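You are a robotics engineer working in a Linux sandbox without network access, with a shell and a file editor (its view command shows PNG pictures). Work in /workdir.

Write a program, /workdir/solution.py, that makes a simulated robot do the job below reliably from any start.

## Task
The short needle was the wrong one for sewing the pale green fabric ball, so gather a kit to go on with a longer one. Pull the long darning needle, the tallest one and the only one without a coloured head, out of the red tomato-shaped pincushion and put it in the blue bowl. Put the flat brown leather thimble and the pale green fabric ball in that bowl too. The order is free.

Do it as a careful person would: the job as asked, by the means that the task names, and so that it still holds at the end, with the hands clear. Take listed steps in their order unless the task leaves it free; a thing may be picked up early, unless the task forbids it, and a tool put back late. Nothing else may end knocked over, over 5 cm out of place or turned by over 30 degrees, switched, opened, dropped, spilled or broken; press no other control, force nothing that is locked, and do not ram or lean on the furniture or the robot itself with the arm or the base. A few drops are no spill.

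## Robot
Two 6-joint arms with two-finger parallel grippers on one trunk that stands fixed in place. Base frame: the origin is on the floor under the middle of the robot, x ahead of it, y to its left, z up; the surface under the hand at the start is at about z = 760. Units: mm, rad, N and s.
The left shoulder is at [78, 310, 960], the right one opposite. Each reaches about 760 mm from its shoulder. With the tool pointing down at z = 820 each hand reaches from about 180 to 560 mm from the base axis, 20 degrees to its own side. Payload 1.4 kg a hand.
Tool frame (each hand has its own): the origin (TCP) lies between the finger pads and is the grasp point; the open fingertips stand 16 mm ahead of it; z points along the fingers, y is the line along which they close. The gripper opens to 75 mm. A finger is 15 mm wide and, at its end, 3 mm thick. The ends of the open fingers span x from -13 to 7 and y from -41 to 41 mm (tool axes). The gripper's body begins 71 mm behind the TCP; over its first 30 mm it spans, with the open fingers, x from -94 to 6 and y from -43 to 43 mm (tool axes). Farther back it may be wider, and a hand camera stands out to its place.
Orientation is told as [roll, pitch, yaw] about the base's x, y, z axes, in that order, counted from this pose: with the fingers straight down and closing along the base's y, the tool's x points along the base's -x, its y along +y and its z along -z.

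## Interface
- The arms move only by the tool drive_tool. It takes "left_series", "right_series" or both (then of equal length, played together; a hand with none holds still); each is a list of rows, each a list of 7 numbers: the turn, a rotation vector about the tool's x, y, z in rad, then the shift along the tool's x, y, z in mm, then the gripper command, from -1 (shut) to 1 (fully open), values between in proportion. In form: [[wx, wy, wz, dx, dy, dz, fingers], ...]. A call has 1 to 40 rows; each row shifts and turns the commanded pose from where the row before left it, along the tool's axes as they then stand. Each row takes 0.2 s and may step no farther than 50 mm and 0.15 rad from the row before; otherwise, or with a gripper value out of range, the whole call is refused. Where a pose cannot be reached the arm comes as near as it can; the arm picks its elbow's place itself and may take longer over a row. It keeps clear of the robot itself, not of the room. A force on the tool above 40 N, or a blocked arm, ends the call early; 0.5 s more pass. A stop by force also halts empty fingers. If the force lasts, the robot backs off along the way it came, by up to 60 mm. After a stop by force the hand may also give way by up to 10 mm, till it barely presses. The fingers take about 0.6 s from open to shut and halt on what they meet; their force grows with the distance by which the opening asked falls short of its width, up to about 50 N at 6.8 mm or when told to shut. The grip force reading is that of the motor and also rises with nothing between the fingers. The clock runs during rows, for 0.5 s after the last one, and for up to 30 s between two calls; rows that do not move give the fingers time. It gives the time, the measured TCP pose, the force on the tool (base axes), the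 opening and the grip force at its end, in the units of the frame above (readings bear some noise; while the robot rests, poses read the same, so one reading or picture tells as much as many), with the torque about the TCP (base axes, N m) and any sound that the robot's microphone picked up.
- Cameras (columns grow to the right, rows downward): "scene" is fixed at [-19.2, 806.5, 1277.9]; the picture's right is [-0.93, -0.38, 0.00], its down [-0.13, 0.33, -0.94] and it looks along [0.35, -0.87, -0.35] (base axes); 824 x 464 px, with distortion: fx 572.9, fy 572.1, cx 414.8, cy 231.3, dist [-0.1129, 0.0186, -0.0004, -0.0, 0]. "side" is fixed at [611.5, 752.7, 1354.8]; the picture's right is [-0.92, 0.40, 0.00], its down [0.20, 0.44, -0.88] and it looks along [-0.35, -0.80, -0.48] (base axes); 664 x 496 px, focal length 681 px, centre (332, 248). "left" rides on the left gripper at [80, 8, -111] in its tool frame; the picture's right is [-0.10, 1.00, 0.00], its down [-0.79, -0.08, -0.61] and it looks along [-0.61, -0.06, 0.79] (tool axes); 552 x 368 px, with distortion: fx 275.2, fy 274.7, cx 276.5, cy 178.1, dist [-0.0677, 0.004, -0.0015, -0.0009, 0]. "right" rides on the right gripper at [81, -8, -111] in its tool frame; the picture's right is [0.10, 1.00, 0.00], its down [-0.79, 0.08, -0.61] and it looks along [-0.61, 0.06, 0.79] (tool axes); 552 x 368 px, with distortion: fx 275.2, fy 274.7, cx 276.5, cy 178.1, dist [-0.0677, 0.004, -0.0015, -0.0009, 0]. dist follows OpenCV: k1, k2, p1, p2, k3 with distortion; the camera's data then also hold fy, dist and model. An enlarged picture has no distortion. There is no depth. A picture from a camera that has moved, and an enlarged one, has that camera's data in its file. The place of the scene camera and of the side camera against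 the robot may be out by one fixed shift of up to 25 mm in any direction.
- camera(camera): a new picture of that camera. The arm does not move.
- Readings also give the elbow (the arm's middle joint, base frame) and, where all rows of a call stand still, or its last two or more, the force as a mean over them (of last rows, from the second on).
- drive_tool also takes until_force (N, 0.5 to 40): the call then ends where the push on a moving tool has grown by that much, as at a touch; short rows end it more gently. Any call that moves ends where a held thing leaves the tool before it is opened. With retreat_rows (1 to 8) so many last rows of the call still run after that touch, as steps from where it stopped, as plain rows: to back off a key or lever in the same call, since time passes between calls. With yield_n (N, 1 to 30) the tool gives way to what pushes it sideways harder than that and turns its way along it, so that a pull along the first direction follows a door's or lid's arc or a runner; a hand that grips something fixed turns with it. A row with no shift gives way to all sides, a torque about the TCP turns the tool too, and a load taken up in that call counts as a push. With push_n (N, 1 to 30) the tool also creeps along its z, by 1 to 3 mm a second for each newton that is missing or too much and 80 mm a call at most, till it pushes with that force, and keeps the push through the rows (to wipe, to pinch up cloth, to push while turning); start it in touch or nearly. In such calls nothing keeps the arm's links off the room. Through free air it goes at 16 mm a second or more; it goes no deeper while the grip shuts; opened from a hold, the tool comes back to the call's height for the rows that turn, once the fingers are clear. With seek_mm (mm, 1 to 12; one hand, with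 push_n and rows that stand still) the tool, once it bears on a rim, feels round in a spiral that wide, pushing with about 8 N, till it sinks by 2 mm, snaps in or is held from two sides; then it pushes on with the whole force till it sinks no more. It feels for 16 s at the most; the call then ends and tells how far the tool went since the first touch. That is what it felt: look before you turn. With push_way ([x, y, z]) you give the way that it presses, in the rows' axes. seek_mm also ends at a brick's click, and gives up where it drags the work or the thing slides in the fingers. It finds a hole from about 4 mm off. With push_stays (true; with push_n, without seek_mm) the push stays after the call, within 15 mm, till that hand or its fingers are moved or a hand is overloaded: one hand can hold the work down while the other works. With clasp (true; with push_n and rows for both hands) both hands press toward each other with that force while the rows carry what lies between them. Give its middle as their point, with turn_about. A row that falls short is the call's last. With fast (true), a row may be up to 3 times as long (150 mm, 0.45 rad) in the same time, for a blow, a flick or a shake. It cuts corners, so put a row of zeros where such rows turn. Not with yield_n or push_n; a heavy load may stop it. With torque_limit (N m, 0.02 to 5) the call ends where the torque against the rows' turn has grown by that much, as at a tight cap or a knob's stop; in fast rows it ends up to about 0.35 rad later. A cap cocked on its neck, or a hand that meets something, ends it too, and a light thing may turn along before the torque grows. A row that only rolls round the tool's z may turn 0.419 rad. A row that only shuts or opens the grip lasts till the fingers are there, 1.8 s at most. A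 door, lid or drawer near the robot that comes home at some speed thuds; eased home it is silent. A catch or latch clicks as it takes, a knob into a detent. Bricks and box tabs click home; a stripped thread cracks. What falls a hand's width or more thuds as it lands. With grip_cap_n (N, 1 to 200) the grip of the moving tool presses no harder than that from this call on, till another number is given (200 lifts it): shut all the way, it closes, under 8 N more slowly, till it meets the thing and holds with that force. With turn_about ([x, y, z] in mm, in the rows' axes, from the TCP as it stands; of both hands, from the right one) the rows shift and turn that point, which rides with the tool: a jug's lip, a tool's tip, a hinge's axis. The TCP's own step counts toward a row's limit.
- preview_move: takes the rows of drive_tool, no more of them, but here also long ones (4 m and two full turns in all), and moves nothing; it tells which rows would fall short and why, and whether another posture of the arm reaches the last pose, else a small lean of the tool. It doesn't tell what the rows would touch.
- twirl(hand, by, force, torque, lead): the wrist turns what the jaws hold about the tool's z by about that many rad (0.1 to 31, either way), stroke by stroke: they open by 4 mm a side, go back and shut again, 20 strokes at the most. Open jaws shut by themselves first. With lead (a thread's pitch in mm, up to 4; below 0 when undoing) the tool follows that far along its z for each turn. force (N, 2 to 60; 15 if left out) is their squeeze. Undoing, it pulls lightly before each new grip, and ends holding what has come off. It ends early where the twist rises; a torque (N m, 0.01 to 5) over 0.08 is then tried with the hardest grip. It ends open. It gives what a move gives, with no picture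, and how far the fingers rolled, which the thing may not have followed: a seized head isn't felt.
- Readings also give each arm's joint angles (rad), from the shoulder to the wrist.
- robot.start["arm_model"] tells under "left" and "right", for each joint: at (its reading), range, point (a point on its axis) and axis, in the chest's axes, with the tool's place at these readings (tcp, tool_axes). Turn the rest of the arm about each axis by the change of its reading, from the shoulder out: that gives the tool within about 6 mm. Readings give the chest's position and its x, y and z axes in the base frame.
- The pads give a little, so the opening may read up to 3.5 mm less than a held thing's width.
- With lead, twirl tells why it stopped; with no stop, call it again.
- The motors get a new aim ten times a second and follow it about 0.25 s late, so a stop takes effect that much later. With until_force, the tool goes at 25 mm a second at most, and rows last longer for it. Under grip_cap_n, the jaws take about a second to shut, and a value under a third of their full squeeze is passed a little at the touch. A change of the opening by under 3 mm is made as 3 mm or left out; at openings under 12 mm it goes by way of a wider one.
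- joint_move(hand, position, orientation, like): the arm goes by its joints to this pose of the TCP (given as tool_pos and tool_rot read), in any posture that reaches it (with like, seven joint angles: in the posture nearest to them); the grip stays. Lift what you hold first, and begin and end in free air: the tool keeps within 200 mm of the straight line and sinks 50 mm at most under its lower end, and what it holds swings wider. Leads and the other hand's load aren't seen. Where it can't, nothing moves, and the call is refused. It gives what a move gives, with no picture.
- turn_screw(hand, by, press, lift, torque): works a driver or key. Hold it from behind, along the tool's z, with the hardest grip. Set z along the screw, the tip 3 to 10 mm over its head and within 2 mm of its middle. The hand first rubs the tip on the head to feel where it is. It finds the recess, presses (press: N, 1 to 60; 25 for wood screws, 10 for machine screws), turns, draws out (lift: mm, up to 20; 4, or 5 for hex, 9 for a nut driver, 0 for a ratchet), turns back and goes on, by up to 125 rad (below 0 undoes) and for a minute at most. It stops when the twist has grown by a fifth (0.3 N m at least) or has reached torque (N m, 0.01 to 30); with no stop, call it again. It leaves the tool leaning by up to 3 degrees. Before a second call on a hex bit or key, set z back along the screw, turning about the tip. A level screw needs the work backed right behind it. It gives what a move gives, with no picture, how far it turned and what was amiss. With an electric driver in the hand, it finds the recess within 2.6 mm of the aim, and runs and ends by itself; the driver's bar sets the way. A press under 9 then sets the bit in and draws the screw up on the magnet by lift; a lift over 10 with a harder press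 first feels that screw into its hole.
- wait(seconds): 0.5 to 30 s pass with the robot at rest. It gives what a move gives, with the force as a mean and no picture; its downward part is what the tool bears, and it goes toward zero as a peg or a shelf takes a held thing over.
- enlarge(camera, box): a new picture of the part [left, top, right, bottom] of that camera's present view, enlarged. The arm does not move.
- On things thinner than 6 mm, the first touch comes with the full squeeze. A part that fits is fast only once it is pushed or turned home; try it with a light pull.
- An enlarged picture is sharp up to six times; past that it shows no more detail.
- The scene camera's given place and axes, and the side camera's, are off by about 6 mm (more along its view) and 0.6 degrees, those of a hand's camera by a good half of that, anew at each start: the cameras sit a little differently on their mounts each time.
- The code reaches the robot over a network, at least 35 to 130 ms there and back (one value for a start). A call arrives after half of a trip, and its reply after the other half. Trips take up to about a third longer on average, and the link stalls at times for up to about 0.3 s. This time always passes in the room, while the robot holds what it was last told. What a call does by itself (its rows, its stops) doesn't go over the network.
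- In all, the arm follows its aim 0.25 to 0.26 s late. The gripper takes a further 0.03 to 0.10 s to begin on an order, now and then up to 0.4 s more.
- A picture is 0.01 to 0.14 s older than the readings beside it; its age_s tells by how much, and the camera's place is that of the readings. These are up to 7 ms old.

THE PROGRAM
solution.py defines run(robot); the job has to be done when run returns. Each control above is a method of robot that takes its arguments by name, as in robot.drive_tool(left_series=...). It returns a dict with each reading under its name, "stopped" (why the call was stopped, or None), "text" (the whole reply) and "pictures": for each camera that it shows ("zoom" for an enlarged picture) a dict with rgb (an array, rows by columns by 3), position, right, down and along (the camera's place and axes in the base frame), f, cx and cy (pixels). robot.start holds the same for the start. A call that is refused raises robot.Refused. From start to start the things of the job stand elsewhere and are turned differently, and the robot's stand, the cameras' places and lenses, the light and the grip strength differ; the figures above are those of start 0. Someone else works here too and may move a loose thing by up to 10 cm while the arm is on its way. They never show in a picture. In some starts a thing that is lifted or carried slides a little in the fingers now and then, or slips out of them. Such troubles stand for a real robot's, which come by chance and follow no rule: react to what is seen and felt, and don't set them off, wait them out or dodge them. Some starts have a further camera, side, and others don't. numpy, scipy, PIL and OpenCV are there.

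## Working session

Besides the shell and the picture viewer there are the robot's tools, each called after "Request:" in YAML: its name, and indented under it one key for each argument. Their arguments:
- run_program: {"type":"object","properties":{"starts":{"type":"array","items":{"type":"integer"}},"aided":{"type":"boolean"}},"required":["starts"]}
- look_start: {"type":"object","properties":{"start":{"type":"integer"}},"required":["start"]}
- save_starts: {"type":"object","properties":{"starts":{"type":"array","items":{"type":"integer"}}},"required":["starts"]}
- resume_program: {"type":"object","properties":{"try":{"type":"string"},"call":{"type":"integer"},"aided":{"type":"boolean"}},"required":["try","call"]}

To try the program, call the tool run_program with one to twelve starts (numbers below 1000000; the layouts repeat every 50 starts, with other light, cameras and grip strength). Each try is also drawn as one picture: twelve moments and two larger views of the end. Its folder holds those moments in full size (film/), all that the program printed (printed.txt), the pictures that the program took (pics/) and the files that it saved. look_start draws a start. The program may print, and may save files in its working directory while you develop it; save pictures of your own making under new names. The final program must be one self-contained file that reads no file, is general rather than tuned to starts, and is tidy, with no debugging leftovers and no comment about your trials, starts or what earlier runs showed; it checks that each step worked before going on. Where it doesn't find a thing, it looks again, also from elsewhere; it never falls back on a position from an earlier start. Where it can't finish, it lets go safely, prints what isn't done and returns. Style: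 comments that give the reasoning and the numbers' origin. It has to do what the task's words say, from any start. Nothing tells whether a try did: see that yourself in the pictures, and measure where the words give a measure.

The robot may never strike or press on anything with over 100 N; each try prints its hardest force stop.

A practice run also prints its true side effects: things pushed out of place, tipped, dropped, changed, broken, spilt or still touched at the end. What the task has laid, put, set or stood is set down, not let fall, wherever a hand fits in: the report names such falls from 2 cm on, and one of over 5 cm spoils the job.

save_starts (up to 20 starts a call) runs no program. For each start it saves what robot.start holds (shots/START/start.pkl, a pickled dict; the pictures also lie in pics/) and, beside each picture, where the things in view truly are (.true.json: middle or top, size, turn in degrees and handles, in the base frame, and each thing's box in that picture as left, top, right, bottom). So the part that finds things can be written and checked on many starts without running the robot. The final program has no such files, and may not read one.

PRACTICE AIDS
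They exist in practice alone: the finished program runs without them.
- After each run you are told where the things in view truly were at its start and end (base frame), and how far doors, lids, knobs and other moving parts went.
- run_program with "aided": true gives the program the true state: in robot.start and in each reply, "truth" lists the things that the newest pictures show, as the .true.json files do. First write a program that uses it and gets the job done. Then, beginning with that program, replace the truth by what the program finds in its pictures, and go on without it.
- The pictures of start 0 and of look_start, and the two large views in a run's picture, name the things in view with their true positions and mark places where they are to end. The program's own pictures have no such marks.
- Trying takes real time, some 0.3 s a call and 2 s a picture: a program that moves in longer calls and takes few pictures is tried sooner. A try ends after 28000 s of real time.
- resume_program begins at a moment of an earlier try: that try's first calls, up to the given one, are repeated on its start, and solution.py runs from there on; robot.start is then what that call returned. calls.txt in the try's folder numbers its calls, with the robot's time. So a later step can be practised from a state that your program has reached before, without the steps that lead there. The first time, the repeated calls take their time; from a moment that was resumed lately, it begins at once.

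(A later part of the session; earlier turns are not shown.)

```bash
cd /workdir && cat dev/build.sh && wc -l solution.py src/* && sed -n 1,330p solution.py
```

```text
#!/bin/bash
# build.sh dev|final
cd /workdir
if [ "$1" = final ]; then cat src/[a-z]_*.py | grep -v '^ *note(' > solution.py; else cat src/[a-z]_*.py dev/tail.py > solution.py; fi
python3 -c "import ast;ast.parse(open('solution.py').read())" && wc -l solution.py
  1460 solution.py
   132 src/a_head.py
   182 src/b_view.py
   268 src/c_find.py
   113 src/d_needle.py
   152 src/e_arm.py
   146 src/f_plan.py
   493 src/g_job.py
  2946 total
"""Put the darning needle, the leather thimble and the fabric ball into the blue bowl.

The arms' readings are degrees off and the cameras sit loosely, so each hand first
calibrates itself from its own pictures, and every thing is measured again from close by
just before the hand goes for it. All lengths are in mm, in the base frame unless told.
"""
from collections import namedtuple
from contextlib import contextmanager
from itertools import combinations, cycle, product

import cv2
import numpy as np
from scipy.ndimage import correlate1d, map_coordinates
from scipy.optimize import least_squares, minimize
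from scipy.spatial.transform import Rotation

UP = np.array([0.0, 0.0, 1.0])
TABLE = 760.0                   # height of the table, from the robot's description
CLOTH = TABLE + 5               # top of the quilt and its mat, where nearly all texture is
WORK_AREA = (190, 720), (-480, 480)     # x and y range of the table that the hands can serve

# Measured sizes of the things.
BOWL_RADIUS, BOWL_DEPTH = 61.0, 43.0
BOWL_SECTION = (24, 34, 44, 52, 58), (6.5, 11, 19, 30, BOWL_DEPTH)     # inside: radius, height
BALL_RADIUS = 15.5
CUSHION_RADIUS, CUSHION_HEIGHT = 33.0, 44.0
THIMBLE_LENGTH, THIMBLE_WIDTH, THIMBLE_HEIGHT = 46.0, 25.0, 12.0
NEEDLE_LENGTH, NEEDLE_TOP = 60.0, TABLE + 80        # its top as it stands in the pincushion
# What the hand keeps clear of: a radius, and the top over the thing's middle (pins included).
BULK = {"ball": (17, 16), "thimble": (17, 7), "pincushion": (36, 39), "needle": (0, 0)}

# A finger is a wedge. Its end lies 16 ahead of the TCP and is 11 wide; the edge on the
# camera's side runs straight back, the other one flares out by 0.85 per mm.
TIP_Z, TIP_X, FLARE = 16.0, 5.5, 0.85
UPRIGHT = 20            # at this tilt (degrees) the wedge stands upright and takes least room
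FULL_OPENING = 75.0

# The opening for a thing (10 to spare on each side, 7 in a tight spot), and the point of the
# tool frame that goes to its middle when the fingertips stand on the table.
OPENINGS = {"thimble": (46.0, 39.0), "ball": (54.0, 46.0)}
HOLD = {"thimble": (-1, 0, 10), "ball": (-4, 0, 3)}
SQUEEZE = 20            # N; ample for things of a few grams, and easy on leather and cloth
FULL_SQUEEZE = 200      # lifts the cap, for the needle: a looser grip lets it swivel
EMPTY = 4.0             # fingers closer than this hold neither ball nor thimble (8 even on its edge)
NEEDLE_OPENING, NEEDLE_HOLD = 18.0, np.array([0.0, 0.0, 5.0])
NEEDLE_OVERLAP = 8.0    # of its top beyond the middle of the pads; the fingers then clear the pins
PULL = 70.0             # frees the needle (20 in the cushion) and lifts its point over the pins
TRAVEL = TABLE + 115    # an empty hand at this height clears all things, the needle too (80)
CARRY = 75.0            # lifts a thing over the bowl's rim (43), though the arm may sag by 15
# A load waits this far over the rim: little, so that it has not far to fall should it slip.
# The hand's height is good to 8 once it has touched the table, and to 15 before (the needle).
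OVER_RIM = {"thimble": 9.0, "ball": 9.0, "needle": 30.0}
HEIGHT_DOUBT = 18.0     # of the hand's height as the pictures give it: 5 % of their distance
LET_GO = 14.0           # how far the fingers open to release a thing
ELBOW_ROOM = 30.0       # that the fingers need between the bowl's rim and a thing's middle
NUDGE = 32.0            # the bowl may be slid this far to make that room: within 50 it is in its place


class Trouble(Exception):
    """A step did not work; the message says which."""


class Missing(Trouble):
    """A search from all sides has not found a thing."""


@contextmanager
def reported(step):
    """Tell of a step that did not work, and go on."""
    try:
        yield
    except Trouble as trouble:
        print(f"{step}: {trouble}")


# ------------------------------------------------------------------------------ geometry

def unit(v):
    return v / np.linalg.norm(v, axis=-1, keepdims=True)


def turn(rotation_vector):
    return Rotation.from_rotvec(rotation_vector).as_matrix()


def turn_between(start, end):
    """Rotation vector, in base axes, that takes one attitude to another."""
    return Rotation.from_matrix(end @ np.swapaxes(start, -1, -2)).as_rotvec()


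def from_angles(roll_pitch_yaw):
    """Tool axes (as columns) for an orientation told the robot's way."""
    return Rotation.from_euler("xyz", roll_pitch_yaw).as_matrix() @ np.diag([-1.0, 1.0, -1.0])


def attitude(heading, tilt, roll=0.0):
    """Tool axes facing `heading`, the fingers swung forward from plumb by `tilt` (degrees)."""
    return from_angles(np.radians(np.stack(np.broadcast_arrays(roll, -tilt, heading), axis=-1)))


def compass(heading):
    angle = np.radians(heading)
    return np.stack([np.cos(angle), np.sin(angle), 0 * angle], axis=-1)


def bearing(v):
    return np.degrees(np.arctan2(v[1], v[0]))


def askew(a, b):
    """Angle between two lines with these headings."""
    return np.abs((a - b + 90) % 180 - 90)


def apart(a, b):
    """Horizontal distance."""
    return np.linalg.norm((np.asarray(a) - b)[..., :2], axis=-1)


def at_height(point, z):
    return np.array([point[0], point[1], z])


def finger_points(opening, side, backs):
    """Points on the edges of one finger in the tool frame, `backs` mm behind its end."""
    points = []
    for back in backs:
        thickness = np.interp(back, [0, 25, 75], [3, 7, 27])
        for x in np.linspace(TIP_X, -TIP_X - FLARE * back, 3):
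            points += [(x, side * (opening / 2 + t), TIP_Z - back) for t in (0, thickness)]
    return np.array(points)


# ------------------------------------------------------------------------------ pictures

class View:
    """A hand camera's picture, with the arm's best knowledge of where the camera was."""

    def __init__(self, picture, arm):
        self.rgb = np.ascontiguousarray(picture["rgb"])
        f = picture["f"]
        self.matrix = np.array([[f, 0, picture["cx"]],
                                [0, picture.get("fy", f), picture["cy"]], [0, 0, 1]])
        self.distortion = np.array(picture.get("dist", np.zeros(5)), float)
        self.tcp, self.tool, self.opening = arm.p, arm.R, arm.width
        self.eye = arm.p + arm.R @ arm.camera_place
        self.axes = arm.R @ arm.camera_axes

    def shift(self, rotation, offset):
        """Correct the hand's pose by a turn about the TCP and an offset."""
        self.eye = self.tcp + rotation @ (self.eye - self.tcp) + offset
        self.tcp = self.tcp + offset
        self.axes, self.tool = rotation @ self.axes, rotation @ self.tool

    def pixels(self, points):
        points = np.asarray(points, float)
        local = (points - self.eye) @ self.axes
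        x, y = np.moveaxis(local[..., :2] / np.maximum(local[..., 2:], 1.0), -1, 0)
        k1, k2, p1, p2, _ = self.distortion
        r2 = np.minimum(x * x + y * y, 3.0)     # the lens model holds only in the picture
        gain = 1 + k1 * r2 + k2 * r2 * r2
        bent = np.stack([x * gain + 2 * p1 * x * y + p2 * (r2 + 2 * x * x),
                         y * gain + 2 * p2 * x * y + p1 * (r2 + 2 * y * y)], axis=-1)
        return bent * self.matrix.diagonal()[:2] + self.matrix[:2, 2]

    def rays(self, pixels):
        pixels = np.asarray(pixels, float).reshape(-1, 1, 2)
        flat = cv2.undistortPoints(pixels, self.matrix, self.distortion)[:, 0]
        return unit(np.column_stack([flat, np.ones(len(flat))])) @ self.axes.T

    def on_plane(self, pixels, z):
        """Where the pixels' rays meet the level z; rays that never do end far away."""
        rays = self.rays(pixels)
        return self.eye + rays * ((z - self.eye[2]) / np.minimum(rays[:, 2:], -1e-3))

    def scale(self, point):
        """Pixels per mm at a point."""
        return self.matrix[0, 0] / max((point - self.eye) @ self.axes[:, 2], 1.0)

    def free(self, margin=1.5):
        """Mask of the pixels that the hand itself doesn't cover."""
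        mask = np.ones(self.rgb.shape[:2], np.uint8)
        body = np.array(list(product((8, -94), (-70, 70), (-56, -95))))
        fingers = [finger_points(self.opening, *part) for part in product((1, -1), ((0, 25), (25, 75)))]
        for part in *fingers, body:
            outline = cv2.convexHull(self.pixels(self.tcp + part @ self.tool.T).astype(np.int32))
            cv2.fillConvexPoly(mask, outline, 0)
            cv2.polylines(mask, [outline], True, 0, int(2 * margin * self.scale(self.tcp)) + 1)
        return mask

    def disc(self, middle, radius):
        """Mask of the pixels that show a level disc."""
        mask = np.zeros(self.rgb.shape[:2], np.uint8)
        outline = self.pixels(middle + radius * compass(np.arange(0, 360, 10)))
        return cv2.fillConvexPoly(mask, outline.astype(np.int32), 1)

    def log_colours(self):
        """Logarithms of red, green and blue: their differences don't depend on brightness."""
        return cv2.split(np.log(cv2.GaussianBlur(self.rgb.astype(np.float32), (0, 0), 0.8) + 6))


def sample(image, pixels):
    return map_coordinates(image, [pixels[..., 1], pixels[..., 0]], order=1, cval=0.0)


def edge_steps(image, corners, shifts):
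    """Outside less inside along a line of corners (turning right), for each shift of the line."""
    lengths = np.r_[0, np.linalg.norm(np.diff(corners, axis=0), axis=1).cumsum()]
    line = np.column_stack([np.interp(np.linspace(0, lengths[-1], 61), lengths, c) for c in corners.T])
    middles, outward = (line[1:] + line[:-1]) / 2, 1.2 * unit(np.diff(line, axis=0))[:, ::-1] * [1, -1]
    shifted = middles + shifts[:, None]
    return sample(image, shifted + outward) - sample(image, shifted - outward)


def find_camera_offset(views):
    """How far the camera sits from its assumed place (tool axes), from the open fingertips.

    The outline of each fingertip is slid over the pictures till it has dark inside and
    bright outside; the camera is then put where it would see the tips there.
    """
    view = views[0]
    brightness = [np.log(v.rgb.max(axis=2) + 10.0) for v in views]
    shifts = np.mgrid[-18:18:0.5, -18:18:0.5].reshape(2, -1).T
    tips, seen = [], []
    for side in (-1, 1):
        # The open tips' inner faces are 38 from the middle (41 outside, 3 thick).
        corners = np.array([(-TIP_X - 24 * FLARE, 38, TIP_Z - 24), (-TIP_X, 38, TIP_Z),
                            (TIP_X, 38, TIP_Z), (TIP_X, 41, TIP_Z), (TIP_X, 44.5, TIP_Z - 24)])
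        corners = view.tcp + (corners * [1, side, 1]) @ view.tool.T
        outline = view.pixels(corners)
        contrast = sum(edge_steps(image, outline[::side], shifts).clip(-0.2, 0.6).mean(axis=1)
                       for image in brightness)
        tips.append(corners[2])
        seen.append(outline[2] + shifts[contrast.argmax()])
    fit = least_squares(lambda d: (view.pixels(tips - view.tool @ d) - seen).ravel(), np.zeros(3))
    # The mount is off by a few mm; more than that, or tips that disagree, is a false match.
    return fit.x if np.abs(fit.fun).max() < 1.5 and np.linalg.norm(fit.x) < 14 else None


def matched_rays(views):
    """Features seen in two views: the views' numbers and the two rays, for all pairs."""
    sift = cv2.SIFT_create(2000, contrastThreshold=0.015)
    features = []
    for view in views:
        grey = cv2.createCLAHE(2.0, (4, 4)).apply(cv2.cvtColor(view.rgb, cv2.COLOR_RGB2GRAY))
        spots, looks = sift.detectAndCompute(grey, view.free(margin=4))
        features.append((view.rays([s.pt for s in spots]), np.sqrt(looks / looks.sum(axis=1, keepdims=True)))
                        if len(spots) > 10 else None)
    rows = [np.empty((0, 8))]
    for a, b in combinations([i for i, f in enumerate(features) if f], 2):
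        pairs = cv2.BFMatcher().knnMatch(features[a][1], features[b][1], k=2)
        rows += [np.r_[a, b, features[a][0][m.queryIdx], features[b][0][m.trainIdx]]
                 for m, runner_up in pairs if m.distance < 0.8 * runner_up.distance]
    rows = np.vstack(rows)
    return rows[:, 0].astype(int), rows[:, 1].astype(int), rows[:, 2:5], rows[:, 5:]


def adjust_views(views, doubt_degrees, doubt_height):
    """Move the views till matched rays meet, and meet on the cloth where they are near it.

    The readings' error is nearly the same in neighbouring poses: one common turn and height
    offset, and per view only the joints' play (about 0.25 degrees and 1 mm). Returns the
    common part, or None, with the views untouched, where too few features agree.
    """
    a, b, ray_a, ray_b = matched_rays(views)
    tcps = np.array([v.tcp for v in views])
    arms = np.array([v.eye - v.tcp for v in views])
    spread = np.r_[[np.radians(doubt_degrees)] * 3, doubt_height,
                   ([np.radians(0.25)] * 3 + [1.0] * 3) * len(views)]

    def corrections(x):
        own = x[4:].reshape(-1, 6)
        return turn(own[:, :3]) @ turn(x[:3]), own[:, 3:] + x[3] * UP

    def misses(x):
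        """Per match: how far the rays pass each other (pixels), and where (mm over the cloth)."""
        rotations, offsets = corrections(x)
        eyes = tcps + offsets + np.einsum("nij,nj->ni", rotations, arms)
        u = np.einsum("nij,nj->ni", rotations[a], ray_a)
        v = np.einsum("nij,nj->ni", rotations[b], ray_b)
        base, normal = eyes[b] - eyes[a], np.cross(u, v)
        along = (np.cross(base, v) * normal).sum(1) / np.maximum((normal ** 2).sum(1), 1e-9)
        gap = (unit(np.cross(base, u)) * v).sum(1) * views[0].matrix[0, 0]
        return gap, eyes[a, 2] + along * u[:, 2] - CLOTH

    def refine(x, gap_scale, height_scale):
        """One Gauss-Newton step, with weights that ignore what is far beyond the scales."""
        residual = np.concatenate(misses(x))
        jacobian = np.column_stack([(np.concatenate(misses(x + step)) - residual) / step.sum()
                                    for step in np.diag(spread * 1e-3)])
        scales = np.repeat([gap_scale, height_scale], len(a))
        weights = 1 / (scales * (1 + (residual / scales) ** 2)) ** 2
        return x - np.linalg.solve(jacobian.T * weights @ jacobian + np.diag(spread ** -2),
                                   jacobian.T @ (weights * residual) + x / spread ** 2)

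    if len(a) < 40:
        return None
    x = np.zeros(len(spread))
    for gap_scale in (20, 10, 5, 3, 2, 1, 1):
        x = refine(x, gap_scale, 1e9)
    gap, height = misses(x)
    levels = np.arange(-25.0, 26.0)
    x[3] -= levels[(np.abs(height[np.abs(gap) < 1.5] - levels[:, None]) < 5).sum(1).argmax()]
    for height_scale in (8, 6, 4, 3, 3, 3):
        x = refine(x, 0.7, height_scale)
    gap, height = misses(x)
    agree = (np.abs(gap) < 1) & (np.abs(height) < 4)
    if min(np.sum(agree & ((a == i) | (b == i))) for i in range(len(views))) < 15 \
            or np.linalg.norm(x[:3]) > np.radians(10):
        return None
    for view, rotation, offset in zip(views, *corrections(x)):
        view.shift(rotation, offset)
    return turn(x[:3]), x[3]


# ------------------------------------------------------------------------------ finding things

# Where a thing was seen: its middle, how clearly, the way it lies if it is long, whether
# all of it was in view, and whether the table is known to be bare beyond its ends.
Sighting = namedtuple("Sighting", "place score heading whole in_the_open", defaults=(0.0, 0.0, True, False))


def distinct(sightings, merit):
    """The best sighting of each place, the best of all first."""
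    best = []
    for sighting in sorted(sightings, key=merit, reverse=True):
        if sighting.score > 0.08 and all(apart(sighting.place, other.place) > 30 for other in best):
            best.append(sighting)
    return best
```

```bash
cd /workdir && sed -n 330,700p solution.py
```

```text
class Patch:
    """A region of a picture that stands out in some colour measure."""

    def __init__(self, view, contour, measure, free):
        self.view = view
        self.fill = cv2.contourArea(contour) / cv2.contourArea(cv2.convexHull(contour))
        self.outline = contour[:, 0].astype(float)
        along = np.roll(self.outline, -3, axis=0) - np.roll(self.outline, 3, axis=0)
        outward = unit(along[:, ::-1] * [1, -1] + 1e-9) * np.sign(cv2.contourArea(contour, True))
        self.inner, self.outer = self.outline - 2 * outward, self.outline + 2.5 * outward
        self.true_edge = sample(free, self.outer) > 0.9     # not cut by hand or picture's edge
        self.step = sample(measure, self.inner) - sample(measure, self.outer)
        spokes = self.outline - self.outline.mean(axis=0)
        self.body = self.outline - np.array([0.2, 0.5, 0.8])[:, None, None] * spokes
        ring = self.outline + np.array([0.5, 1.0])[:, None, None] * spokes
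        self.ring = ring[sample(free, ring) > 0.9]

    def inside(self, image):
        return np.median(sample(image, self.body))

    def plain_ground(self, hue):
        """1 where most of the surroundings have one hue, as the table has; less on patchwork."""
        around = sample(hue, self.ring) if len(self.ring) else np.zeros(1)
        return 0.35 + 0.65 * likeness(np.median(np.abs(around - np.median(around))), 0, 0.05)

    def sharpness(self):
        """The step in the measure that most of the outline shows."""
        return np.mean(np.minimum(self.step[self.true_edge], 1.5 * np.median(self.step[self.true_edge])))

    def as_round(self, z):
        """Middle on the level z and the two half widths, were this a round thing."""
        rays = self.view.rays(cv2.convexHull(self.outline.astype(np.float32))[:, 0])
        facing = Rotation.align_vectors([UP], [unit(rays.mean(axis=0))])[0]
        local = facing.apply(rays)
        moments = cv2.moments((1000 * local[:, :2] / local[:, 2:]).astype(np.float32))
        ray = facing.inv().apply([moments["m10"], moments["m01"], 1000 * moments["m00"]])
        offset = ray * (z - self.view.eye[2]) / min(ray[2], -1e-3)
        half_widths = 2e-3 * np.sqrt(np.linalg.eigvalsh(second_moments(moments)))
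        return self.view.eye + offset, half_widths * np.linalg.norm(offset)


def second_moments(moments):
    return np.array([[moments["mu20"], moments["mu11"]], [moments["mu11"], moments["mu02"]]]) / moments["m00"]


def in_work_area(place):
    return all(low < value < high for value, (low, high) in zip(place, WORK_AREA))


def patches(view, measure, levels, z, radius):
    """Regions of about that radius at height z, cut from the measure at each level in turn.

    No one threshold suits all lights, so all are tried and the shapes decide.
    """
    free = view.free()
    for level in levels:
        mask = cv2.morphologyEx((measure > level) * free, cv2.MORPH_OPEN, np.ones((3, 3)))
        for contour in cv2.findContours(mask, cv2.RETR_LIST, cv2.CHAIN_APPROX_NONE)[0]:
            area = cv2.contourArea(contour, True)       # holes come with the other sign
            if area > -40:
                continue
            place = view.on_plane(contour[:, 0].mean(axis=0), z)[0]
            if in_work_area(place) and 0.35 < np.sqrt(-area / np.pi) / view.scale(place) / radius < 1.9:
                patch = Patch(view, contour, measure, free.astype(np.float32))
                if patch.true_edge.mean() > 0.3:
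                    yield patch


def likeness(value, wanted, tolerance):
    return np.exp(-0.5 * ((value - wanted) / tolerance) ** 2)


def find_ball(view):
    """Round, of the ball's size, and greener than both the wood and the bowl."""
    red, green, blue = view.log_colours()
    measure = np.minimum(green - red + 0.1, green - blue + 0.02)
    measure = cv2.morphologyEx(measure, cv2.MORPH_CLOSE, np.ones((3, 3)))   # over its white threads
    for patch in patches(view, measure, np.arange(-0.12, 0.3, 0.03), TABLE + BALL_RADIUS, BALL_RADIUS):
        if patch.inside(green - blue) < 0.1 or patch.inside(green - red) < -0.05:
            continue
        place, (narrow, wide) = patch.as_round(TABLE + BALL_RADIUS)
        score = (likeness(narrow, BALL_RADIUS - 0.7, 2.5) * likeness(wide, BALL_RADIUS + 0.5, 2.5)
                 * likeness(patch.fill, 0.97, 0.12) * min(patch.sharpness() / 0.12, 1.2)
                 * patch.plain_ground(red - green))
        yield Sighting(place, score, whole=patch.true_edge.mean() > 0.9)


def find_cushion(view):
    """Round, of the pincushion's size, and of a deeper red than anything on the quilt."""
    red, green, _ = view.log_colours()
    z = TABLE + CUSHION_HEIGHT / 2
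    measure = cv2.morphologyEx(red - green, cv2.MORPH_CLOSE, np.ones((5, 5)))    # over its seams
    for patch in patches(view, measure, np.arange(0.6, 1.4, 0.1), z, CUSHION_RADIUS):
        place, (narrow, wide) = patch.as_round(z)
        score = (likeness(narrow, CUSHION_RADIUS - 4, 5) * likeness(wide, CUSHION_RADIUS + 1, 5)
                 * likeness(patch.fill, 1, 0.2) * min(patch.sharpness() / 0.5, 1.2))
        yield Sighting(place, score, whole=patch.true_edge.mean() > 0.9)


def thimble_shape(place, heading):
    """Points on the thimble: a sleeve, oval at its mouth and sewn flat at its other end."""
    angles = np.arange(12) * np.pi / 6
    mouth = np.column_stack([np.full(12, -1.0), np.cos(angles), np.sin(angles)])
    seam = [(1, side, top) for side in (-0.85, 0.85) for top in (-0.2, 0.2)]
    points = np.vstack([mouth, seam]) * [THIMBLE_LENGTH, THIMBLE_WIDTH, THIMBLE_HEIGHT] / 2
    return place + points @ turn(np.radians(heading) * UP).T


def fit_thimble(view, brightness, place, heading):
    """Slide and turn the thimble's silhouette onto sharp edges; a shadow's edges are soft."""
    shifts = np.mgrid[-8:8.1:0.7, -8:8.1:0.7].reshape(2, -1).T * view.scale(place)
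    fits = []
    for tried in heading + np.add.outer((0, 180), np.arange(-24, 25, 6)).ravel():
        outline = cv2.convexHull(view.pixels(thimble_shape(place, tried)).astype(np.float32))[:, 0]
        edges = np.tanh(edge_steps(brightness, np.vstack([outline, outline[0]]), shifts) / 0.2).mean(axis=1)
        fits.append((edges.max(), tried, *shifts[edges.argmax()]))
    edges, heading, *shift = max(fits)
    return edges, view.on_plane(view.pixels(place) + shift, place[2])[0], heading


def brown_oblongs(view, measure, levels, step):
    """Patches of the thimble's colour and size; `step` is a sharp edge's in this measure."""
    red, green, blue = view.log_colours()
    z = TABLE + THIMBLE_HEIGHT / 2
    for patch in patches(view, measure, levels, z, 18):
        if patch.inside(red - blue) < 0.2 or not 0.05 < patch.inside(red - green) < 0.55:
            continue
        moments = cv2.moments(view.on_plane(patch.outline, z)[:, :2].astype(np.float32))
        place = np.array([moments["m10"] / moments["m00"], moments["m01"] / moments["m00"], z])
        variances, directions = np.linalg.eigh(second_moments(moments))
        width, length = np.sqrt(12 * variances)         # sides of the like rectangle
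        # Its shadow and, seen aslant, its thickness add some mm to the outline.
        score = (likeness(length, THIMBLE_LENGTH + 2, 11) * likeness(width, THIMBLE_WIDTH, 7)
                 * likeness(patch.fill, 0.97, 0.25) * min(patch.sharpness() / step, 1)
                 * patch.plain_ground(red - green))
        yield Sighting(place, score, bearing(directions[:, 1]), patch.true_edge.mean() > 0.9)


def bare_beyond_ends(view, brightness, place, heading):
    """Whether no edge shows where a plumb finger would flare out, 70 mm either way from the thimble.

    Wood grain and shadows change the brightness by under 10 % per mm, a thing's edge by 20 %.
    """
    along, across = np.meshgrid(np.r_[-70:-33, 34:71], np.arange(-30, 31, 3))
    spots = at_height(place, TABLE) + np.dstack([along, across]) @ compass(heading + np.array([0, 90]))
    pixels = view.pixels(spots)
    slopes = np.hypot(*np.gradient(cv2.GaussianBlur(brightness, (0, 0), 1.0))) * view.scale(place)
    return np.mean(sample(slopes * view.free(margin=5), pixels) > 0.12) < 0.015


def find_thimble(view):
    """A sharp-edged brown oblong of the thimble's size.

    Against the wood it stands out most by its lack of blue (the quilt's dark hem is
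    purplish); where a shadow joins it, by its fuller colour.
    """
    red, green, blue = view.log_colours()
    rough = [*brown_oblongs(view, -blue - 3 * np.maximum(blue - green, 0), -np.arange(2.4, 4.9, 0.1), 0.4),
             *brown_oblongs(view, red - blue, np.arange(0.25, 1.0, 0.05), 0.25)]
    for guess in distinct(rough, lambda sighting: sighting.score)[:4]:
        edges, place, heading = fit_thimble(view, blue, guess.place, guess.heading)
        body = view.pixels(np.vstack([place + f * (thimble_shape(place, heading) - place) for f in (0.3, 0.6)]))
        brown = np.mean((np.abs(sample(red - green, body) - 0.3) < 0.2) & (sample(green - blue, body) > 0.1))
        score = guess.score ** 0.5 * max(edges, 0) ** 1.5 * brown ** 4
        yield Sighting(place, score, heading, guess.whole, bare_beyond_ends(view, green, place, heading))


def fit_rim(view, guess):
    """The circle near a guess along which blueness falls off outward.

    Returns its middle and radius, and how many of its 60 spokes are in view and show an edge.
    The rim is bluer than wood, and lighter than the quilt's blue and its own outer wall.
    """
    red, _, blue = view.log_colours()
    spokes, radii = compass(np.arange(0, 360, 6)), np.arange(40, 82, 0.25)
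    profiles = view.pixels(guess + radii[:, None, None] * spokes)
    shown = sample(view.free().astype(np.float32), profiles) > 0.9
    values = np.array([sample(image, profiles) for image in (blue, blue - red)])
    # The step is taken over 2 mm, and is clear from 15 % on.
    steps = np.tanh((np.roll(values, 4, axis=1) - np.roll(values, -4, axis=1)).max(axis=0) / 0.15) * shown
    circles = np.mgrid[-6:6.1, -6:6.1, BOWL_RADIUS - 8:BOWL_RADIUS + 8.1:0.5].reshape(3, -1).T
    crossings = circles[:, 2:] + circles[:, :2] @ spokes[:, :2].T
    on_circle = np.searchsorted(radii, crossings), np.arange(len(spokes))
    edges = steps[on_circle].sum(axis=1)
    x, y, radius = circles[edges >= edges.max() - 2].mean(axis=0)
    return guess + [x, y, 0], radius, shown[on_circle][edges.argmax()].sum(), edges.max()


def range_bowl(view, guess):
    """The rim's middle with its true distance, which its known size gives to about 1 %."""
    middle, radius, _, _ = fit_rim(view, guess)
    return view.eye + (middle - view.eye) * BOWL_RADIUS / radius


def find_bowl(view):
    """A sharp circle of the rim's size with blue inside; gives the rim's middle."""
    red, green, blue = view.log_colours()
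    free = view.free().astype(np.float32)
    # A map of the rim's level in cells of 2 mm, and on it the look of a bowl round each cell.
    cells = np.stack(np.meshgrid(*(np.arange(low - 70, high + 70, 2.0) for low, high in WORK_AREA),
                                 TABLE + BOWL_DEPTH, indexing="ij"), axis=-1)[:, :, 0]
    pixels = view.pixels(cells)
    shown = (sample(free, pixels) > 0.9).astype(np.float32)
    offsets = np.mgrid[-70:71:2.0, -70:71:2.0]
    distance = np.hypot(*offsets) + 1e-9
    disc, ring = (distance < BOWL_RADIUS - 6) * 1.0, likeness(distance, BOWL_RADIUS, 3)

    def mean_over(kernel, image):
        """Mean over the part in view; less than a third in view counts as a third."""
        weight = np.maximum(cv2.filter2D(shown, -1, np.abs(kernel)), np.abs(kernel).sum() / 3)
        return cv2.filter2D(image * shown, -1, kernel) / weight

    blues = mean_over(disc, sample(np.float32((blue - red > 0.05) & (green - red > 0)), pixels))
    inward = 0
    for image in (blue, blue - red):
        slope = np.gradient(sample(image, pixels))
        slope = slope / (np.hypot(*slope) + 0.05) * cv2.erode(shown, np.ones((3, 3)))
        inward = inward - sum(mean_over(ring * offset / distance, part) for offset, part in zip(offsets, slope))
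    looks = np.maximum(inward, 0) * blues ** 2
    peaks = np.flatnonzero((looks == cv2.dilate(looks, np.ones((15, 15)))) & (looks > 0.02))
    for peak in peaks[np.argsort(-looks.flat[peaks])[:3]]:
        place, _, count, edges = fit_rim(view, cells.reshape(-1, 3)[peak])
        yield Sighting(place, (edges / max(count, 30)) ** 2 * blues.flat[peak] ** 2, whole=count > 33)


def find_in_bowl(view, bowl, name):
    """The ball or the thimble among the bowl's blue, by colour alone: one may half hide the other."""
    red, green, blue = view.log_colours()
    coloured = (green - blue > 0.1) & ((red - green < 0.08) if name == "ball" else (red - green > 0.14))
    inside = view.disc(bowl, BOWL_RADIUS - 9) * view.free()
    mask = cv2.morphologyEx(coloured * inside, cv2.MORPH_OPEN, np.ones((3, 3)))
    z = TABLE + BOWL_SECTION[1][0] + BULK[name][1]
    area = mask.sum() / view.scale(at_height(bowl, z)) ** 2
    if area < 200:      # mm^2, a quarter of either thing
        return None
    return Sighting(view.on_plane(np.argwhere(mask).mean(axis=0)[::-1], z)[0], 1.0)


def bowl_shows(view, bowl):
    """Whether the picture is blue where the inner wall of a bowl at this place would be."""
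    red, _, blue = view.log_colours()
    wall = view.pixels(np.vstack([at_height(bowl, TABLE + height) + radius * compass(np.arange(0, 360, 10))
                                  for radius, height in zip(*BOWL_SECTION)][:-1]))
    shown = sample(view.free().astype(np.float32), wall) > 0.9
    return np.sum(sample(blue - red, wall[shown]) > 0) >= 0.5 * shown.sum()


FINDERS = {"ball": find_ball, "pincushion": find_cushion, "thimble": find_thimble, "bowl": find_bowl}


# ------------------------------------------------------------------------------ finding the needle

class Streaks:
    """How much each pixel of a view looks like part of a needle, for each of 12 directions.

    Steel shows dark in one place and bright in the next, so all that counts is a thin
    stripe that differs in the same way from both its sides.
    """
    DIRECTIONS = 12

    def __init__(self, view, near):
        self.view = view
        colours = np.log(view.rgb.astype(np.float32) + 12)
        aside = max(2.0, 1.1 * view.scale(near))        # just clear of a needle 1 mm thick
        grid = np.mgrid[-12:13, -12:13][::-1].transpose(1, 2, 0)
        maps = []
        for angle in np.arange(self.DIRECTIONS) * np.pi / self.DIRECTIONS:
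            along, across = grid @ [np.cos(angle), np.sin(angle)], grid @ [-np.sin(angle), np.cos(angle)]
            strokes = [likeness(along, 0, aside) * likeness(across, at, 0.6) for at in (0, -aside, aside)]
            middle, one, other = (cv2.filter2D(colours, -1, s / s.sum()) for s in strokes)
            stripe = (middle - np.maximum(one, other)).clip(0) + (np.minimum(one, other) - middle).clip(0)
            # Saturated at a contrast of some 15 %, so that length counts rather than glare.
            maps.append(np.tanh(cv2.GaussianBlur(stripe.mean(axis=2), (0, 0), 0.8) / 0.12))
        self.maps = np.array(maps) * view.free()

    def along(self, lines):
        """The evidence at the points of straight lines, given as [..., point, xyz]."""
        pixels = self.view.pixels(lines)
        run = pixels[..., -1:, :] - pixels[..., :1, :]
        direction = np.round(np.arctan2(run[..., 1], run[..., 0]) / np.pi * self.DIRECTIONS) % self.DIRECTIONS
        where = np.broadcast_arrays(direction, pixels[..., 1], pixels[..., 0])
        return map_coordinates(self.maps, where, order=1)


def line_end(evidence):
    """Index at which a line that begins with clear evidence fades out."""
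    return np.cumsum(evidence - 0.5 * np.median(evidence[:len(evidence) // 4])).argmax()


def find_standing_needle(views, cushion):
    """Top end and upward direction of the tallest shaft in the pincushion, or None.

    The pins' heads end 17 mm over the cushion and the needle 36 mm, so a steep line that all
    views show from 10 to 30 mm over it can only be the needle.
    """
    level = cushion[2] + CUSHION_HEIGHT / 2 + 22
    streaks = [Streaks(view, at_height(cushion, level)) for view in views]
    rises = np.arange(-12.0, 9.0)

    def points(lines, rises):
        """Lines are given as x and y on the level and their two slopes."""
        flat = lines[..., None, :2] + lines[..., None, 2:] * rises[:, None]
        return np.concatenate([flat, np.broadcast_to(level + rises[:, None], flat[..., :1].shape)], axis=-1)

    def support(lines):
        each = np.array([s.along(points(lines, rises)) for s in streaks])
        halves = [each[..., :10].mean(axis=-1), each[..., 10:].mean(axis=-1)]
        return np.exp(np.log(np.concatenate(halves) + 0.02).mean(axis=0))

    # Where on the level do all views see a streak? Try every lean up to 35 degrees from there.
    spots = at_height(cushion, level) + np.pad(np.mgrid[-50:50:0.4, -50:50:0.4].T, ((0, 0), (0, 0), (0, 1)))
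    common = np.prod([sample(s.maps.max(axis=0), s.view.pixels(spots)) for s in streaks], axis=0)
    peaks = np.flatnonzero(common == cv2.dilate(common, np.ones((3, 3))))
    spots = spots.reshape(-1, 3)[peaks[np.argsort(-common.flat[peaks])[:150]], :2]
    slopes = np.mgrid[-0.7:0.71:0.05, -0.7:0.71:0.05].reshape(2, -1).T
    lines = np.concatenate(np.broadcast_arrays(spots[:, None], slopes), axis=-1).reshape(-1, 4)
    fits = [minimize(lambda line: -support(line), line, method="Nelder-Mead",
                     options={"initial_simplex": line + np.diag([0.5, 0.5, 0.04, 0.04, 0])[:, :4],
                              "xatol": 0.01, "fatol": 0.002})
            for line in lines[np.argsort(-support(lines))[:6]]]
    best = min(fits, key=lambda fit: fit.fun)
    shaft = points(best.x, np.arange(-12.0, 40.0, 0.5))
    top = shaft[line_end(np.mean([s.along(shaft) for s in streaks], axis=0))]
    if -best.fun < 0.25 or top[2] < level + 5:
        return None
    return top, unit(shaft[-1] - shaft[0])


def find_shaft(view, root, toward, sideways, play):
    """The needle near where one view should show it: its clearness, and its root and far end.

    The expected line runs from `root` to `toward`; each end may be off `sideways` by `play`.
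    """
    streaks = Streaks(view, root)
    offsets = np.mgrid[-play:play:0.25, -2:2.1:0.5].reshape(2, -1).T.cumsum(axis=1)
    ends = np.array([root, toward]) + offsets[:, :, None] * sideways
    evidence = streaks.along(np.linspace(ends[:, 0], ends[:, 1], 40, axis=1))
    support = np.sqrt(evidence[:, :20].mean(axis=1) * evidence[:, 20:].mean(axis=1))
    root, toward = ends[support.argmax()]
    shaft = root + unit(toward - root) * np.arange(0, NEEDLE_LENGTH, 0.5)[:, None]
    return support.max(), shaft[line_end(streaks.along(shaft))]


def find_lying_needle(view, middle, radius):
    """A straight streak of the needle's length, lying level with `middle` and within `radius` of it."""
    streaks = Streaks(view, middle)
    mask = (streaks.maps.max(axis=0) > 0.4) * view.disc(middle, radius)
    third = view.scale(middle) * NEEDLE_LENGTH / 3
    pieces = cv2.HoughLinesP(mask, 1, np.pi / 360, int(third / 2), minLineLength=third, maxLineGap=third / 5)
    if pieces is None:
        return None
    ends = view.on_plane(pieces.reshape(-1, 2), middle[2]).reshape(-1, 2, 3)
    headings = bearing((ends[:, 1] - ends[:, 0]).T)[:, None] + np.arange(-3, 3.1, 0.5)
    ways = compass(headings.ravel())
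    middles = np.repeat(ends.mean(axis=1), headings.shape[1], axis=0)
    lines = middles[:, None] + np.arange(-70, 71)[:, None] * ways[:, None]
    # A needle ends; the mat's edge and the quilt's seams go on beyond its length.
    pattern = np.r_[np.full(12, -1 / 24), np.zeros(6), np.full(55, 1 / 55), np.zeros(6), np.full(12, -1 / 24)]
    scores = correlate1d(streaks.along(lines), pattern, axis=1, mode="constant")
    line, point = np.unravel_index(scores.argmax(), scores.shape)
    return Sighting(lines[line, point], scores.max(), bearing(ways[line])) if scores.max() > 0.4 else None

# ------------------------------------------------------------------------------ the arms

class Arm:
    """One arm, spoken to in calibrated poses: `p` is its TCP and `R` its tool axes."""
    JOINTS = [0, 1, 3, 4, 5, 6]     # of the seven angles told, the third never moves

    def __init__(self, robot, side):
```

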